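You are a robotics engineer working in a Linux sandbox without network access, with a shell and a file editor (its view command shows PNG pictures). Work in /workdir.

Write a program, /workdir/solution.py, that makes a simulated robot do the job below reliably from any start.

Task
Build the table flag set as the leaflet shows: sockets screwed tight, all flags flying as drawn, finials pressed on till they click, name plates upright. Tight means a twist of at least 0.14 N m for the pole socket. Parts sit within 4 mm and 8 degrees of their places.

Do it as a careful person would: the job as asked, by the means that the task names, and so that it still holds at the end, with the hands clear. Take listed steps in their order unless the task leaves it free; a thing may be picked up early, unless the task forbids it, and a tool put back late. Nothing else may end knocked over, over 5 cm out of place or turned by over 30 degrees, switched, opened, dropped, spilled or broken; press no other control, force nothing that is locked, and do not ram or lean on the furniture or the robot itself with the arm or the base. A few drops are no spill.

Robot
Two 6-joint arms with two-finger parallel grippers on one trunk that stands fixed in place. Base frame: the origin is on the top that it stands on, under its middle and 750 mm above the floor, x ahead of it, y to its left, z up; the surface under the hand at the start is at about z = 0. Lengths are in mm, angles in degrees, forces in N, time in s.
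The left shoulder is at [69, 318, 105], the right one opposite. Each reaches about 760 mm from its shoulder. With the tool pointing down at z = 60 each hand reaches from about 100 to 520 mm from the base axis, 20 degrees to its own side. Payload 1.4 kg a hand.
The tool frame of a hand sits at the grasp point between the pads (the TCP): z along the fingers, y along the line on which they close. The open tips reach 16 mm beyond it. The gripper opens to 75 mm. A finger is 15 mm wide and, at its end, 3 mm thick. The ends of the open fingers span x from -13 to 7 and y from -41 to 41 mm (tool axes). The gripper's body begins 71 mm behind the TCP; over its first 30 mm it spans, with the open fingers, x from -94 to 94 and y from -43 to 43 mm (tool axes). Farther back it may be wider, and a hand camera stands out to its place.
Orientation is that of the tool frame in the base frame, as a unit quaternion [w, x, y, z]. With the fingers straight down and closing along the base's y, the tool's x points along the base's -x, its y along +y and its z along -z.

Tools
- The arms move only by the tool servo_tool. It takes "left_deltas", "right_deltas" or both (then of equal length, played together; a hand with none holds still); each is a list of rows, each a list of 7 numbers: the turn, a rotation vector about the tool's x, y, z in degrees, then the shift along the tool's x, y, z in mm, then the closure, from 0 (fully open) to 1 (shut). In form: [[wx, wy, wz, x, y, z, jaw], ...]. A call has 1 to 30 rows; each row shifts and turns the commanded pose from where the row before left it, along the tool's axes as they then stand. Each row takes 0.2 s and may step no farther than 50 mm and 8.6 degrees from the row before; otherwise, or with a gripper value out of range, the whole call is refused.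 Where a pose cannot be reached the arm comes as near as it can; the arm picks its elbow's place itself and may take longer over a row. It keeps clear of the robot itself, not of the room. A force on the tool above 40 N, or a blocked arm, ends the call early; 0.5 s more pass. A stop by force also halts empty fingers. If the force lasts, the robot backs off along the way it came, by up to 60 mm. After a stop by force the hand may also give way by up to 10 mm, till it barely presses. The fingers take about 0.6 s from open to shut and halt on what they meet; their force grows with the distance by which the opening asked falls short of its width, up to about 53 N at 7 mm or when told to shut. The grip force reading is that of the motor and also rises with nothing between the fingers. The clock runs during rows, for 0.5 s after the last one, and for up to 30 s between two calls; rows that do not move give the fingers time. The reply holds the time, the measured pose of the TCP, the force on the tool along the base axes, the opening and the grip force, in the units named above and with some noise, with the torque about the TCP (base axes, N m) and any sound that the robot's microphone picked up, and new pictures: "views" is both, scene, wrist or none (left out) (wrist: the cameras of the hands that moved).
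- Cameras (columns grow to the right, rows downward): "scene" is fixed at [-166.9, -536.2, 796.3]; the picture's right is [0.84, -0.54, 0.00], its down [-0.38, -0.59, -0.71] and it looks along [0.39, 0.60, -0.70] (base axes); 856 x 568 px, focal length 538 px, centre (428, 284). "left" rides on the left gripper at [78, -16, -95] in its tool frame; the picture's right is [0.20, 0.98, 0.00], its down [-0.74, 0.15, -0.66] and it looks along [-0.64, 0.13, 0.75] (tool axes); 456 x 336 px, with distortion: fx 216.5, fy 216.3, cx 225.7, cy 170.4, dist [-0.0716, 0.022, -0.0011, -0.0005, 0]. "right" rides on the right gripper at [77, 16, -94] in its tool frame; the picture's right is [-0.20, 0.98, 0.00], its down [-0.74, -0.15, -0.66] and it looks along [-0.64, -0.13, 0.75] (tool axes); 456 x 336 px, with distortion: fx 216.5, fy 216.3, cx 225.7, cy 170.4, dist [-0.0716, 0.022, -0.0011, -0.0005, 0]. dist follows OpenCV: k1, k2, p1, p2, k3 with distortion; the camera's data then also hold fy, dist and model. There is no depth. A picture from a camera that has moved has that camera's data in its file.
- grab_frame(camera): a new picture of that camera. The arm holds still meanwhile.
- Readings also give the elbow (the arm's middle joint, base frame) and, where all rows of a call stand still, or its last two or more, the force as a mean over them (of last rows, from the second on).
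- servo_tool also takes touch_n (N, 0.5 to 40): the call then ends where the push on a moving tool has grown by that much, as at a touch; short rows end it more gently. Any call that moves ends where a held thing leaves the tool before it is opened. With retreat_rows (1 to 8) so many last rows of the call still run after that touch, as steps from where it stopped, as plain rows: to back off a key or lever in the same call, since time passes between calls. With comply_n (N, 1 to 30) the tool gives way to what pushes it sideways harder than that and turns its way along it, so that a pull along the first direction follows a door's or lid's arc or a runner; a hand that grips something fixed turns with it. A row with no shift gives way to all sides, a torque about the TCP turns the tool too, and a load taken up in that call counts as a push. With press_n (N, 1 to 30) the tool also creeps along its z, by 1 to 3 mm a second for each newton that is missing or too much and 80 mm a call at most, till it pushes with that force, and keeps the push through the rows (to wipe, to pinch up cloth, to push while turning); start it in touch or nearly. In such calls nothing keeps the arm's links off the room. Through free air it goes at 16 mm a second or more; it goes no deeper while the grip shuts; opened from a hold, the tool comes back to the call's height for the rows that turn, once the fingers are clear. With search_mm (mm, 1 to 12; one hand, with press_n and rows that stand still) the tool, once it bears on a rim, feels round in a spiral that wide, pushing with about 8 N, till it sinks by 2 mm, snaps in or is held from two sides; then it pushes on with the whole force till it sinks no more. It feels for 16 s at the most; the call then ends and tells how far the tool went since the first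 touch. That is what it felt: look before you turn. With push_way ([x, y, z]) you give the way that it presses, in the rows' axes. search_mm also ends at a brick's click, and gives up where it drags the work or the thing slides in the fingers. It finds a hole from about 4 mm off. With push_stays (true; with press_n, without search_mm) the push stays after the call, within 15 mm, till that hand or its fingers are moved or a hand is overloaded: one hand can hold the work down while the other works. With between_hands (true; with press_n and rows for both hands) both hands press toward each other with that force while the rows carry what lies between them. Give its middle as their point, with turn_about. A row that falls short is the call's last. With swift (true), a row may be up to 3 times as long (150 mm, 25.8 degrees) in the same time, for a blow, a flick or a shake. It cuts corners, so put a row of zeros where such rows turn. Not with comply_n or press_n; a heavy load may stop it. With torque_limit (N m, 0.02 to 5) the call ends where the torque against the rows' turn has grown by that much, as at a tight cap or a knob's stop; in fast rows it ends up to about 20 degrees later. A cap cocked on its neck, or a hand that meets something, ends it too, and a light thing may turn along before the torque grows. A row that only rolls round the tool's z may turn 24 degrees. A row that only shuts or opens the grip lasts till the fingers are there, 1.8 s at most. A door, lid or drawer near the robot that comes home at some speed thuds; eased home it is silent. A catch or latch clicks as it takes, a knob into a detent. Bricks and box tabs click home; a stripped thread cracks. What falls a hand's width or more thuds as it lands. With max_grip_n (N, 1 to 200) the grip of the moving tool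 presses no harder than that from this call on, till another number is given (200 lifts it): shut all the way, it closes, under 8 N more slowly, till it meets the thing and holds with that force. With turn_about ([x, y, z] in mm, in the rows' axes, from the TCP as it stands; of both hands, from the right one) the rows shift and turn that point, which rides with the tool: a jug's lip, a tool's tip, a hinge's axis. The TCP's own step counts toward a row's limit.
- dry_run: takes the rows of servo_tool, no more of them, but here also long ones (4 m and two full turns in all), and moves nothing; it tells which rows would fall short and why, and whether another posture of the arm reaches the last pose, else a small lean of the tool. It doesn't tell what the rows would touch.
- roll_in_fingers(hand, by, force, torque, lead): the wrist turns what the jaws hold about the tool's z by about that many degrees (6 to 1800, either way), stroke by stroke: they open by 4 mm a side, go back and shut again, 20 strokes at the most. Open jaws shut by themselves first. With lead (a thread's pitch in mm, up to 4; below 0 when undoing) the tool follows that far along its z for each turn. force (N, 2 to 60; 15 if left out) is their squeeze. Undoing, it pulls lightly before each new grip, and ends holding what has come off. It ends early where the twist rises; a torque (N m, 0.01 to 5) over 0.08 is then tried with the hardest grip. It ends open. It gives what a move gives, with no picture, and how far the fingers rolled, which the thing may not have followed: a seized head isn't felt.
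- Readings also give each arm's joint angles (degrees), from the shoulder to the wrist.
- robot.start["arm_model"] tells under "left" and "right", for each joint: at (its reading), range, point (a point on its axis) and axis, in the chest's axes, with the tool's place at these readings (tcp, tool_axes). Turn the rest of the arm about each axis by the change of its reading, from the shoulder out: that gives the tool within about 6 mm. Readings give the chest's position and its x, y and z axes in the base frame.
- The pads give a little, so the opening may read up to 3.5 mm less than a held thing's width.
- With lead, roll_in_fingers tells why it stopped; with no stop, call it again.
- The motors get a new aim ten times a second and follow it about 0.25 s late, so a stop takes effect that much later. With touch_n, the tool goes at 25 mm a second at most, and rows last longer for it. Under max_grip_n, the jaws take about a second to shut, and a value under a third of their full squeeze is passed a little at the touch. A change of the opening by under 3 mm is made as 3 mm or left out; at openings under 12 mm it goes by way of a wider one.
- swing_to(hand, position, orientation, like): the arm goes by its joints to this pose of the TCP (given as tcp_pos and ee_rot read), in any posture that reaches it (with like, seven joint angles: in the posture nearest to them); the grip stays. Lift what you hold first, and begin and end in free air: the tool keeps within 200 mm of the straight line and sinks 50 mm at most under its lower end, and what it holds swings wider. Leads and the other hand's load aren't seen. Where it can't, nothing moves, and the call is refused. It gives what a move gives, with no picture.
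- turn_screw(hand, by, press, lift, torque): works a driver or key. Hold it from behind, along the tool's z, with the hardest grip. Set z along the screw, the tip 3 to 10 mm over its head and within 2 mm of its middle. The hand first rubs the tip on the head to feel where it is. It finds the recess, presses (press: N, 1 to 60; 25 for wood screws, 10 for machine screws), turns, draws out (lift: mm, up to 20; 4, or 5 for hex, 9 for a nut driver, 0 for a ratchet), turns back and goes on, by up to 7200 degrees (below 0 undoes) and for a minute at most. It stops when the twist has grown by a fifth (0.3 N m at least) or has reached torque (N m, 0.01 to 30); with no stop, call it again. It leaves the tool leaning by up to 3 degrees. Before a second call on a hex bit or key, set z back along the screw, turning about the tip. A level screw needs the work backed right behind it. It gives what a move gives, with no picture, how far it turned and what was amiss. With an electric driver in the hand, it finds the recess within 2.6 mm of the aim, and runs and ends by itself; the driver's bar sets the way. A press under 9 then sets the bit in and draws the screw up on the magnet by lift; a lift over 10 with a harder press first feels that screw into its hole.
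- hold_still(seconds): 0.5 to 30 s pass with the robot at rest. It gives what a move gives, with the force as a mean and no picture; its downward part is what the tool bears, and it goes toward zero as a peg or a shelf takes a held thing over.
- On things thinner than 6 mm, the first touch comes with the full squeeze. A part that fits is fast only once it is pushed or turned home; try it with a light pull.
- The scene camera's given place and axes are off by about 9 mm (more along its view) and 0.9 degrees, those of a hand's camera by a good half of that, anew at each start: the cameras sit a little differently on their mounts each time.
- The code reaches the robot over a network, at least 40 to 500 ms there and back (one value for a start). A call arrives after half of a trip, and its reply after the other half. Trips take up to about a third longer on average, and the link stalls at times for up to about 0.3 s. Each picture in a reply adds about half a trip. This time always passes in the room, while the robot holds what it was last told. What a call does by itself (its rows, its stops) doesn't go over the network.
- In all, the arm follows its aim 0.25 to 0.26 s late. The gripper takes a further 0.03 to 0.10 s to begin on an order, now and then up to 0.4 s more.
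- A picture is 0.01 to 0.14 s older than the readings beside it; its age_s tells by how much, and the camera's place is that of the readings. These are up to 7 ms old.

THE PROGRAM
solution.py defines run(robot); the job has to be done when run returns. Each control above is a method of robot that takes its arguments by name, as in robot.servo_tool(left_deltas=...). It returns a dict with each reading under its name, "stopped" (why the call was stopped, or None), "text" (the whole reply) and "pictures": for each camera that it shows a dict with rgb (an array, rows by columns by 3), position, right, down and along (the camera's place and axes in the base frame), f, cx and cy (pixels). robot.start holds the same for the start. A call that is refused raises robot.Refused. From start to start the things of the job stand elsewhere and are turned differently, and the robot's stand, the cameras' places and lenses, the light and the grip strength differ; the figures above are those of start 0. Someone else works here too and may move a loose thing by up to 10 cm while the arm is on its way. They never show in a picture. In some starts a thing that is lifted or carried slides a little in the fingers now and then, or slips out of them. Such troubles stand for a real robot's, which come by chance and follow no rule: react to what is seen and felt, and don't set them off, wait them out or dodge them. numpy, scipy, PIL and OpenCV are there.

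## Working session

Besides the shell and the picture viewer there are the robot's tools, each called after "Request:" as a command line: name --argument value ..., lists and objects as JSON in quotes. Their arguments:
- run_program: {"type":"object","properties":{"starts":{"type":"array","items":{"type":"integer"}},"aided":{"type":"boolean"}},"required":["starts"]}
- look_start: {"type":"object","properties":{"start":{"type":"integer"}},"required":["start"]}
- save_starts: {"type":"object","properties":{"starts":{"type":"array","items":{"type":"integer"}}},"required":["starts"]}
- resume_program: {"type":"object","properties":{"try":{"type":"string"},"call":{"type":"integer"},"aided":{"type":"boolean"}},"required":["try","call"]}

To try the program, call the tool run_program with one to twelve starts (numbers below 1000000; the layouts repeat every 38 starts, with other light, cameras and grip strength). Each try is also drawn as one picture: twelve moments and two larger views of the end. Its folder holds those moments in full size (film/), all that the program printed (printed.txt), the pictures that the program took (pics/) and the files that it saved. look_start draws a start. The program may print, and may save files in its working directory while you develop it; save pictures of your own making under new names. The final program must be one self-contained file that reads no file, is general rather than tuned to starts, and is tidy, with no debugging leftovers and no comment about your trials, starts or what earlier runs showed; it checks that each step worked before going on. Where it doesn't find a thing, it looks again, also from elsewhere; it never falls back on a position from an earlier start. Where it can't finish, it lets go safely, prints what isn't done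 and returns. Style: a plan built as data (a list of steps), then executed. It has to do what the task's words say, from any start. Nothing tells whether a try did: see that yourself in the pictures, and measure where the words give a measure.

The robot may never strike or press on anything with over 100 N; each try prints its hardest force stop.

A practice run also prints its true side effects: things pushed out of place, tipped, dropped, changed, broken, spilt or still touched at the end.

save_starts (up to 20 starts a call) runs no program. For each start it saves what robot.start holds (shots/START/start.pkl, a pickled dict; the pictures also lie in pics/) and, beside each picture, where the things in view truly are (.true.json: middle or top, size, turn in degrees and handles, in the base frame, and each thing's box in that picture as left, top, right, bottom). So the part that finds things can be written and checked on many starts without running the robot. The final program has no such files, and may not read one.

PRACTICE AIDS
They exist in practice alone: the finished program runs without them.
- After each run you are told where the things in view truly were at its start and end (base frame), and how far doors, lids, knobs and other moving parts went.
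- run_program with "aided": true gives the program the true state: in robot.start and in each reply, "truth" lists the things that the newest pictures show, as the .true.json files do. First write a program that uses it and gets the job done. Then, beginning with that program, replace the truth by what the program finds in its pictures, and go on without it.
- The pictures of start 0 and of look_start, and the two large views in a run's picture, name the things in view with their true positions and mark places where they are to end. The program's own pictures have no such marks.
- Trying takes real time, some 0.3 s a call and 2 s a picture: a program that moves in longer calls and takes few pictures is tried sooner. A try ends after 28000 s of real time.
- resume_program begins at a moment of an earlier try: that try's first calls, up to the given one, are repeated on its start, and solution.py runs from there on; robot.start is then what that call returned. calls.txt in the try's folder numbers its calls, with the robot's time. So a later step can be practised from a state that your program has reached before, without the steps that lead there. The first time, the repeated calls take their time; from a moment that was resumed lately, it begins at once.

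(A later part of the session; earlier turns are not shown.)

View /workdir/v/a.png

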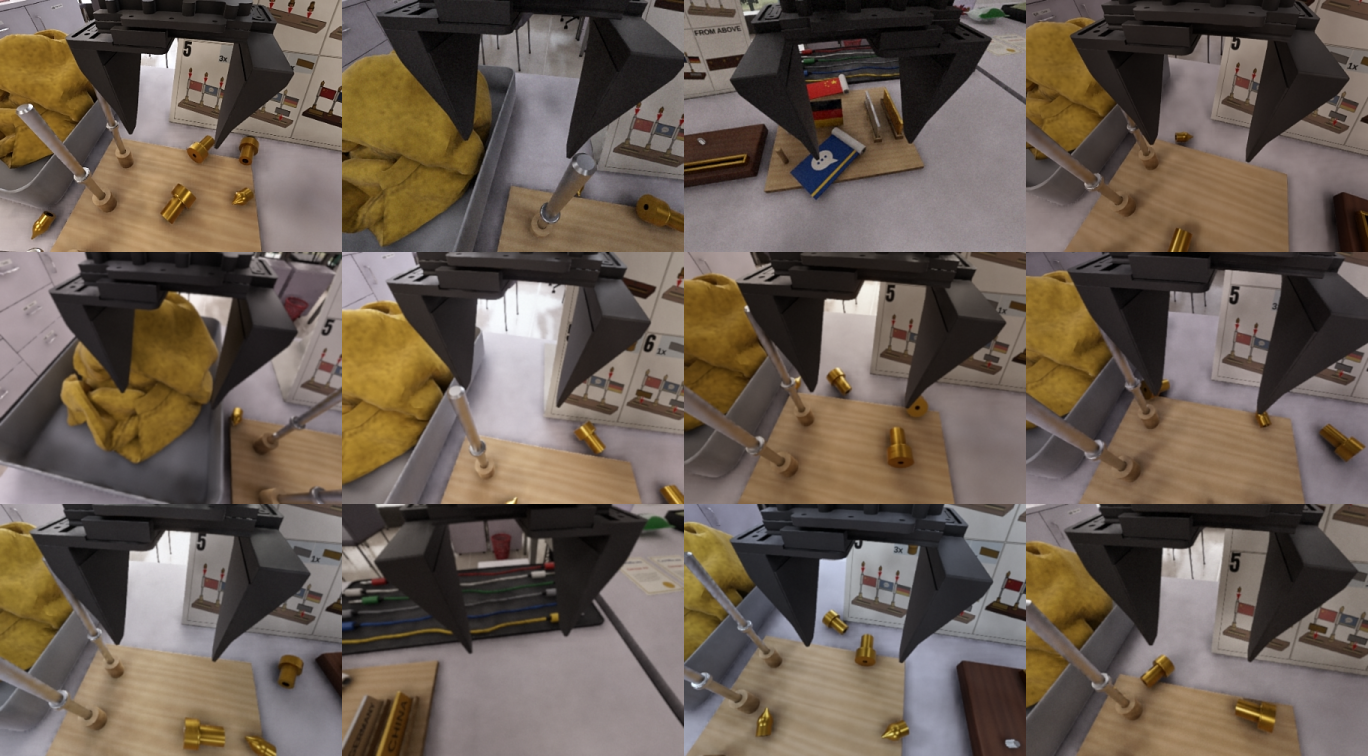

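```bash
cd /workdir; python - <<'E'
import re
s=open('src/d_vision.py').read()
s=s.replace('''        share = sample(view.colour(colour), across[rows])
''','''        share = COLOURS[colour](profile[rows] * view.gains)
''')
s=s.replace('''@dataclass
class Outline:''','''class View:
    """A picture with the camera's pose and the pieces of the robot that may hide things in it."""

    def __init__(self, picture, camera, covers=(), gains=(1, 1, 1)):
        self.rgb, self.real = straighten(picture)
        self.camera, self.covers, self.gains = camera, list(covers), np.float32(gains)

    def depth(self, rays, blockers=()):
        """The depth at which each ray meets the robot or one of the blockers, given as (solid, pose)."""
        nearest = np.full(rays.shape[:-1], np.inf)
        ways = unit(rays.reshape(-1, 3))
        for solid, T in self.covers + list(blockers):
            eye = inverse(T) @ self.camera
            towards = (solid.middle - eye[:3, 3]) @ eye[:3, :3]
            if (ways @ towards).max() > np.sqrt(max(towards @ towards - solid.radius ** 2, 0)) - 1e-6 or length(towards) < solid.radius:
                nearest = np.minimum(nearest, solid.entry(eye[:3, 3], rays @ eye[:3, :3].T))
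        return nearest


@dataclass
class Outline:''')
open('src/d_vision.py','w').write(s)
E
cat > src/c_colours.py <<'E'


# ---------------------------------------------------------------- colours
# Each gives how well balanced RGB values (the table is about 150, 150, 150) go with a material, from 0 to 1.

def ramp(value, none, full):
    return np.clip((value - none) / (full - none), 0, 1)


def grip(rgb):
    return ramp(rgb.max(-1), 95, 60) * ramp(np.ptp(rgb, axis=-1), 35, 18)


COLOURS = {"grip": grip}
E
cat > build.py <<'E'
import sys,glob
def build(extra=(),out='solution.py'):
    s=''.join(open(f).read() for f in sorted(glob.glob('/workdir/src/*.py')))
    for f in extra: s+='\n\n'+open(f).read()
    open('/workdir/'+out,'w').write(s)
if __name__=='__main__':
    build(sys.argv[1:]); build((),'S.py')
E
cat > t_finger.py <<'E'
import build; build.build((),'S.py')
from S import *
import S,pickle
from scipy.optimize import least_squares
np.set_printoptions(precision=2,suppress=True,linewidth=170)
def nominal(side):
    R=np.array([[0.2*side,.98,0],[-.74,.15*side,-.66],[-.64,.13*side,.75]]).T
    return pose(Rotation.from_matrix(R).as_matrix(),(77.5,-16*side,-94.5))
def qm(q): return Rotation.from_quat(np.roll(q,-1)).as_matrix()
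data=[]; ms={'left':[],'right':[]}
for s in range(38):
    st=pickle.load(open(f'shots/{s}/start.pkl','rb'))
    for h,side in SIDES.items():
        c=st['pictures'][h]; m=inverse(pose(qm(st[h+'_ee_rot']),st[h+'_tcp_pos']))@pose(Rotation.from_matrix(np.array([c['right'],c['down'],c['along']]).T).as_matrix(),c['position'])
        ms[h].append(m); data.append([s,h,View(c,None),st[h+'_gripper_width']])
M={h:pose(Rotation.from_matrix(np.array(ms[h])[:,:3,:3]).mean().as_matrix(),np.mean(ms[h],0)[:3,3]) for h in SIDES}
for h in SIDES: print(h,M[h].round(4).tolist(),untwist(M[h]),offset(np.array(ms[h]),M[h]).std(0))
def fingers(F):
    S.FINGER=F
    return [Solid(finger_piece(i,i+1,sd).corners+(0,sd*37.5,0),'grip') for sd in (1,-1) for i in range(3)]
F=S.FINGER.copy(); sol=fingers(F); Ts=[]
for s,h,v,w in data:
    v.camera=M[h]; best=None
    for d in (-12,-6,0,6,12):
        f=fit_outline(sol,shift(*(M[h][:3,2]*d)),[v],[6,6,6,.3,.3,.3],reaches=(10,6,3,2),prior=np.eye(4),sway=.01)
        if best is None or f.support>best.support: best=f
    Ts.append(best.pose)
print(np.array([untwist(T) for T in Ts]).mean(0),np.array([untwist(T) for T in Ts]).std(0))
pickle.dump((M,Ts),open('v/fing.pkl','wb'))
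def draw(v,sol,T,s=3):
    im=cv2.resize(v.rgb[...,::-1],None,fx=s,fy=s,interpolation=cv2.INTER_CUBIC); o=trace(sol,T,v,())
    for u in o.pixels: cv2.circle(im,tuple(np.round((u+.5)*s-.5).astype(int)),1,(0,255,0),-1)
    return cv2.rotate(im[130*s:350*s,90*s:490*s],cv2.ROTATE_180)
from mont import mont
cv2.imwrite('v/a.png',mont([draw(data[i][2],sol,Ts[i]) for i in (18,49)],1))
E
time python t_finger.py
```

```text
left [[0.2025, -0.7386, -0.643, 77.8524], [0.9793, 0.1528, 0.1329, -16.1105], [0.0001, -0.6566, 0.7543, -94.3677], [0.0, 0.0, 0.0, 1.0]] [ 77.85 -16.11 -94.37 -34.34 -27.97  74.72] [0.88 0.8  0.28 0.07 0.07 0.05]
right [[-0.2027, -0.7386, -0.6429, 77.8303], [0.9792, -0.1531, -0.1328, 16.1247], [-0.0003, -0.6565, 0.7543, -95.2251], [0.0, 0.0, 0.0, 1.0]] [ 77.83  16.12 -95.23 -29.52 -36.22  96.82] [0.19 0.2  0.26 0.06 0.07 0.06]
[ 0.84  0.03 -3.02 -0.01 -0.17  0.03] [4.43 2.38 5.46 0.24 0.19 0.26]
real	0m5.593s
user	0m5.490s
sys	0m0.224s
```

View /workdir/v/a.png

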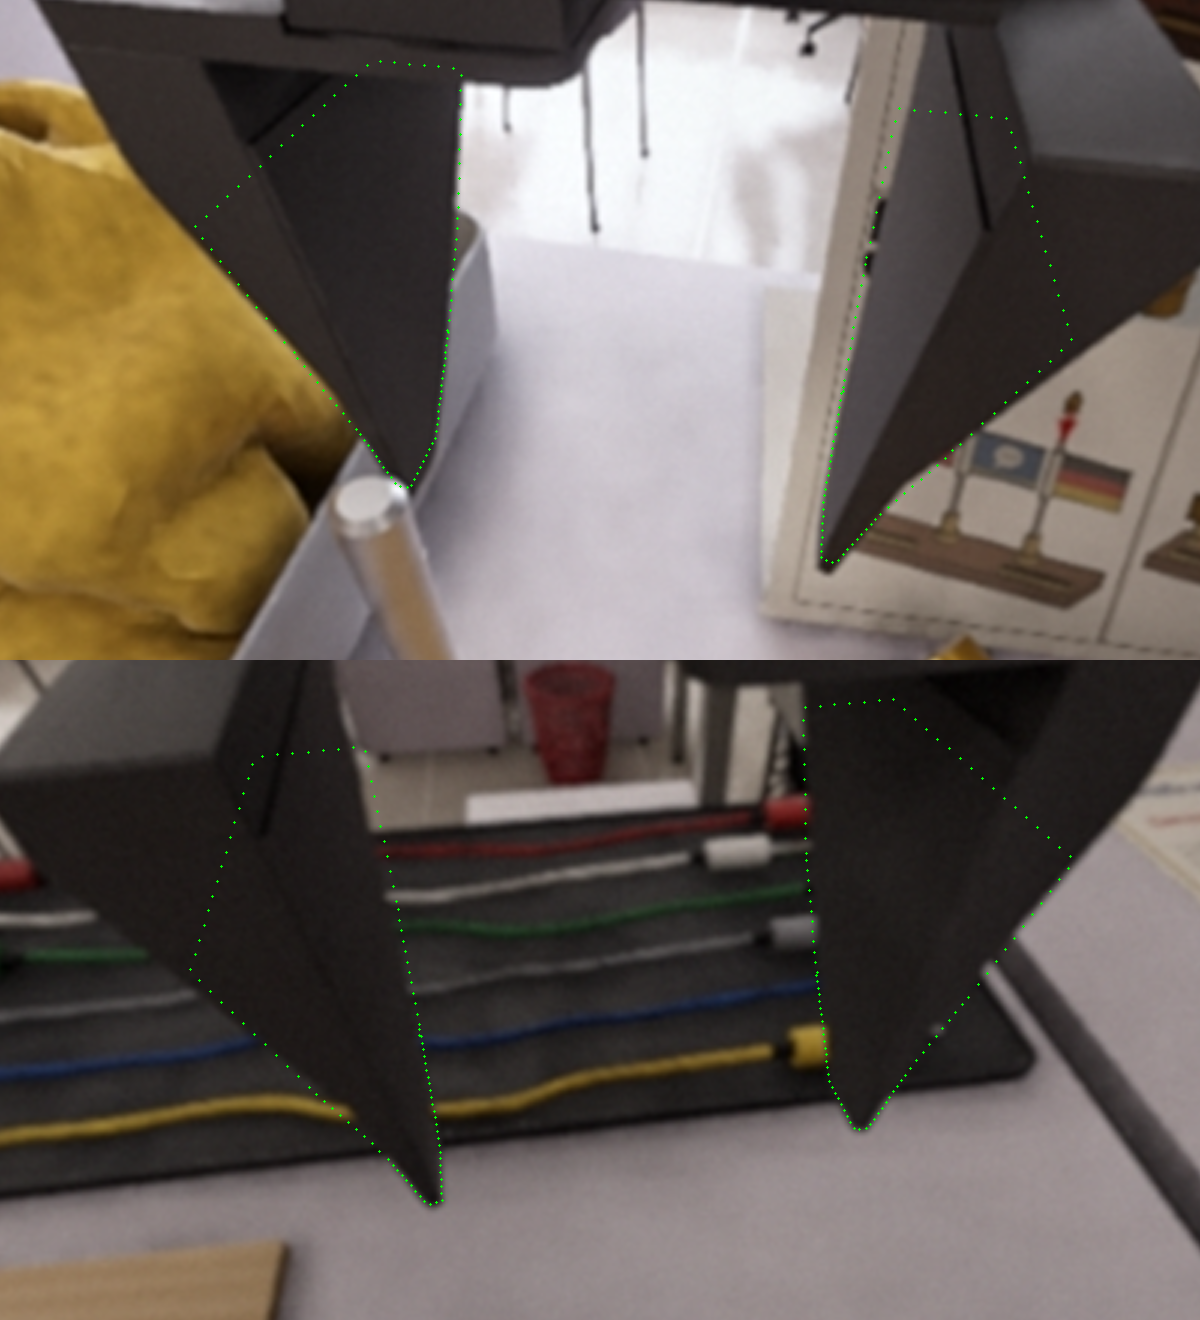

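```bash
cd /workdir; cat > shapefit.py <<'E'
from S import *
def hull_dist(corners,T,view,px):
    c=carry(inverse(view.camera)@T,corners)
    if c[:,2].min()<20: c=clip_near(c)
    u=to_pixels(c); r=u[cv2.convexHull(u.astype(np.float32),returnPoints=False)[:,0]]
    n=unit(np.roll(r,-1,0)-r)[:,::-1]*(1,-1)
    return (px@n.T-(r*n).sum(1)).max(1)
def shape_step(make,p,sig,p0,items,reach=2,blur=.7):
    """items: dicts views,T,prior,slack,(blockers),(sway). Returns new p; updates T."""
    sol=make(p); sols=[make(p+.2*np.eye(len(p))[k]) for k in range(len(p))]
    H=np.diag(1/sig**2); g=-(p-p0)/sig**2; back=[]; E=[]
    for it in items:
        A=[];B=[];r=[];w=[]; nv=len(it['views'])
        for iv,v in enumerate(it['views']):
            o=trace(sol,it['T'],v,it.get('blockers',()))
            if len(o.points)<4: continue
            find_edges(o,sol,v,reach); b=o.strengths*np.exp(-.5*(o.edges/blur)**2); e=(b*o.edges).sum(1)/(b.sum(1)+1e-9)
            J=np.zeros((len(e),len(p)))
            for i in set(o.piece):
                m=o.piece==i; d0=hull_dist(sol[i].corners,it['T'],v,o.pixels[m])
                for k in range(len(p)):
                    if not np.allclose(sols[k][i].corners,sol[i].corners): J[m,k]=-(hull_dist(sols[k][i].corners,it['T'],v,o.pixels[m])-d0)/.2
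            mo=outline_motion(o,it['T'],v); bb=np.zeros((len(e),6+3*nv)); bb[:,:6]=mo; bb[:,6+3*iv:9+3*iv]=mo[:,:3]
            A.append(J);B.append(bb);r.append(e);w.append(b.sum(1)/(b.sum(1)+.15))
        if not A: continue
        A,B,r,w=map(np.concatenate,(A,B,r,w)); W=np.r_[1/np.array(it['slack'],float)**2,[1/it.get('sway',.01)**2]*(3*nv)]
        N=np.linalg.inv((B.T*w)@B+np.diag(W)); gb=(B.T*w)@r-W*np.r_[offset(it['T'],it['prior']),np.zeros(3*nv)]; C=(A.T*w)@B
        H+=(A.T*w)@A-C@N@C.T; g+=(A.T*w)@r-C@N@gb; back.append((it,N,gb,C)); E.append(np.sqrt((w*r*r).sum()/w.sum()))
    d=np.linalg.solve(H,g)
    for it,N,gb,C in back: it['T']=nudge(it['T'],(N@(gb-C.T@d))[:6])
    return p+d,np.sqrt(np.diag(np.linalg.inv(H))),np.mean(E)
def draw(v,things,s=3,roi=None,blockers=(),rot=True,pad=12,bright=1):
    im=v.rgb[...,::-1]; im=np.clip(im*float(bright),0,255).astype(np.uint8); os=[trace(sol,T,v,blockers).pixels for sol,T in things]; px=np.concatenate(os+[np.zeros((0,2))])
    if roi=='auto':
        if len(px)<3: return None
        c=(px.min(0)+px.max(0))/2; h=np.ptp(px,axis=0).max()/2+pad; n=s; s=n/(2*h); M=np.array([[s,0,-(c[0]-h)*s],[0,s,-(c[1]-h)*s]]); size=(n,n)
    else:
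        x0,y0,x1,y1=roi or (0,0,*FRAME); M=np.array([[s,0,-x0*s],[0,s,-y0*s]],float); size=(int((x1-x0)*s),int((y1-y0)*s))
    im=cv2.warpAffine(im,M,size,flags=cv2.INTER_CUBIC)
    for u in px@M[:,:2].T+M[:,2]:
        x,y=np.round(u).astype(int)
        if s>=2: cv2.circle(im,(x,y),1,(0,255,0),-1)
        elif 0<=x<size[0] and 0<=y<size[1]: im[y,x]=(0,255,0)
    return cv2.rotate(im,cv2.ROTATE_180) if rot else im
E
cat > t_finger2.py <<'E'
exec(open('t_finger.py').read().split("def fingers(F)")[0])
from shapefit import *
M,Ts=pickle.load(open('v/fing.pkl','rb'))
def make(p):
    y0,zt,zk,f0,f1,f2,b0,b1,b2,t0,t1,t2=p
    F=[(zt,f0,b0,t0),(zk,f1,b1,t1),(-38,f2,b2,t2)]
    out=[Solid([(x,sd*(37.5+y0+y),z) for z,f,b,t in F[i:i+2] for x in (f,b) for y in (0,t)],'grip') for sd in (1,-1) for i in range(2)]
    return out+[box((-70,12),(-70,70),(-36,-50))]
p0=np.array([0,16,0,6.5,7,7,-6,-21,-47,2.5,5.5,17.]); sig=np.array([2,1,6,1,.5,3,3,5,8,1,3,5.]); p=p0.copy()
items=[]
for (s,h,v,w),T in zip(data,Ts):
    v.camera=M[h]; items.append(dict(views=[v],T=T,prior=np.eye(4),slack=[4,2.5,5,.3,.3,.3]))
for k in range(12):
    p,sd,e=shape_step(make,p,sig,p0,items,reach=3,blur=1.5 if k<5 else .7)
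    if k%4==3: print(p,round(e,3))
print(sd); U=np.array([untwist(it['T']) for it in items]); print(U.mean(0),U.std(0)); print(U[[0,1,32,33]])
from mont import mont
cv2.imwrite('v/a.png',mont([draw(data[i][2],[(make(p),items[i]['T'])],3,(90,130,490,300)) for i in (18,0)],1))
E
time python t_finger2.py | tail -9
```

```text
[  0.09  16.06  -2.66   7.56   7.26   7.67  -3.9  -20.13 -38.57   2.89   6.01  18.05] 0.46
[  0.15  16.57  -4.9    7.57   7.18   7.69  -3.94 -21.94 -37.25   2.84   6.65  18.42] 0.37
[  0.07  16.02  -8.35   7.4    7.62   7.76  -4.03 -24.25 -45.79   2.83   6.75  18.22] 0.331
[0.14 0.38 0.34 0.29 0.28 0.37 0.34 0.43 7.71 0.05 0.08 0.29]
[-0.55  0.01 -1.43  0.01  0.    0.01] [4.5  2.42 5.73 0.18 0.12 0.13]
[[  4.04  -1.44  -1.3    0.06   0.06  -0.16]
 [-11.    -2.26   7.    -0.11   0.03   0.08]
 [ -0.15   0.33  -6.99   0.18   0.05  -0.14]
 [  0.93   1.17  -6.59   0.19  -0.02  -0.15]]
real	0m4.683s
user	0m4.825s
sys	0m0.056s
```

```bash
cd /workdir; sed -i 's/range(12):/range(40):/; s/k%4==3/k%10==9/' t_finger2.py; python t_finger2.py | tail -9 | head -4; cat > t3.py <<'E'
from S import *
import pickle
np.set_printoptions(precision=3,suppress=True,linewidth=170)
def qm(q): return Rotation.from_quat(np.roll(q,-1)).as_matrix()
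for run in ('004_start0','004_start16'):
  log=pickle.load(open(f'runs/{run}/log.pkl','rb'))
  for h,side in SIDES.items():
    root=shift(60,300*side); Ms=[];D=[];Mj=[]
    for (n0,k0,r0),(n,k,r) in zip(log,log[1:]):
        if n=='grab_frame' and k['camera']==h:
            c=r['pictures'][h]; C=pose(Rotation.from_matrix(np.array([c['right'],c['down'],c['along']]).T).as_matrix(),c['position'])
            T=pose(qm(r0[h+'_ee_rot']),r0[h+'_tcp_pos']); j=r0[h+'_joint angles']; q=np.array([-side*j[0],j[1],j[3],j[4],-side*(j[5]-90),-side*j[6]])
            Ms.append(inverse(T)@C); Mj.append(inverse(links(root,q)[6])@C); D.append(solve_joints(root,T)-q)
    for nm,A in (('pose',Ms),('joints',Mj)):
        A=np.array(A); M=pose(Rotation.from_matrix(A[:,:3,:3]).mean().as_matrix(),A[:,:3,3].mean(0)); print(run,h,nm,untwist(M),offset(A,M).std(0))
    print('   dq',np.mean(D,0),np.std(D,0))
print(r0[h+'_ee_rot'],r0[h+'_tcp_pos'],j,c['position'],c['right'],c['age_s'])
E
python t3.py; cat runs/008_start0/calls.txt | head -5
```

```text
[  0.28  15.58 -11.43   6.79   7.18   7.32  -4.66 -27.28 -47.     2.74   7.27  18.09] 0.278
[  0.01  14.82 -12.28   6.87   7.26   7.35  -4.47 -27.31 -47.     2.69   7.29  17.88] 0.279
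[ -0.08  14.52 -12.52   6.93   7.32   7.4   -4.38 -27.19 -47.     2.68   7.28  17.77] 0.277
[0.16 0.4  0.38 0.31 0.31 0.4  0.37 0.49 8.   0.06 0.09 0.33]
004_start0 left pose [ 77.216 -16.469 -94.827 -34.372 -28.     74.724] [0.642 0.486 0.409 0.052 0.051 0.053]
004_start0 left joints [ 77.153 -16.467 -94.849 -34.353 -27.989  74.73 ] [0.666 0.501 0.374 0.044 0.053 0.047]
   dq [-0.008  0.019 -0.012  0.017 -0.017 -0.014] [0.044 0.061 0.068 0.083 0.068 0.077]
004_start0 right pose [ 77.19   15.86  -94.444 -29.465 -36.232  96.877] [0.213 0.22  0.168 0.049 0.046 0.048]
004_start0 right joints [ 77.291  15.84  -94.471 -29.444 -36.229  96.86 ] [0.223 0.202 0.205 0.048 0.047 0.037]
   dq [-0.013 -0.014  0.024 -0.014  0.011 -0.032] [0.059 0.073 0.108 0.1   0.08  0.073]
004_start16 left pose [ 77.588 -16.017 -94.132 -34.338 -27.921  74.654] [0.292 0.331 0.258 0.07  0.075 0.037]
004_start16 left joints [ 77.578 -16.074 -94.158 -34.353 -27.922  74.641] [0.368 0.368 0.245 0.071 0.073 0.057]
   dq [-0.011 -0.002 -0.008  0.02  -0.012 -0.022] [0.07  0.053 0.065 0.086 0.079 0.083]
004_start16 right pose [ 77.749  16.245 -95.048 -29.461 -36.198  96.796] [0.172 0.277 0.228 0.08  0.077 0.059]
004_start16 right joints [ 77.8    16.191 -95.092 -29.453 -36.197  96.798] [0.269 0.318 0.223 0.082 0.083 0.06 ]
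   dq [-0.003  0.004 -0.012  0.017 -0.006 -0.008] [0.07  0.052 0.057 0.092 0.094 0.068]
[0.305, -0.001, 0.952, 0.011] [421.1, -292.2, 228.6] [0.1, -20.6, 0.0, 122.9, 51.1, 54.8, 42.3] [ 203.  -181.9  253.5] [0.569 0.483 0.666] 0.055
1 1.1 s servo_tool
2 3.7 s servo_tool
3 8.2 s servo_tool
4 10.8 s servo_tool
5 13.8 s servo_tool
```

```bash
cd /workdir; python - <<'E'
s=open('t_finger2.py').read()
s=s.replace("p0=np.array([0,16,0,6.5,7,7,-6,-21,-47,2.5,5.5,17.]); sig=np.array([2,1,6,1,.5,3,3,5,8,1,3,5.])","p0=np.array([0,15.7,-12,6,6,6,-5.5,-28,-47,2.7,7.2,18.]); sig=np.array([.01,.01,6,1,.01,3,3,5,8,1,3,5.])").replace('range(40)','range(20)')
s+='''
ba=np.array([(71.37,-15.05,-92.93),(87.24,18.47,-102.79),(75.99,-16.29,-87.47),(75.02,14.3,-89.56)])
print(np.array([(inverse(items[i]['T'])@M[data[i][1]])[:3,3] for i in (0,1,32,33)])-ba)
'''
open('t_finger2.py','w').write(s)
E
python t_finger2.py | tail -11
```

```text
[  0.    15.7  -11.44   5.74   6.     6.07  -5.59 -28.52 -47.     2.68   7.43  18.45] 0.279
[0.01 0.01 0.22 0.14 0.01 0.3  0.19 0.33 8.   0.06 0.09 0.33]
[ 1.14  0.   -1.38  0.02 -0.    0.  ] [4.45 2.41 5.66 0.17 0.11 0.13]
[[ 5.8  -1.45 -1.11  0.07  0.06 -0.14]
 [-9.16 -2.23  7.08 -0.13  0.01  0.08]
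 [ 1.66  0.31 -6.78  0.23  0.03 -0.14]
 [ 2.73  1.21 -6.48  0.18  0.01 -0.16]]
[[ 0.82  0.44 -0.23]
 [-0.2  -0.01  0.55]
 [ 0.3  -0.29 -0.01]
 [ 0.06  0.56  0.78]]
```

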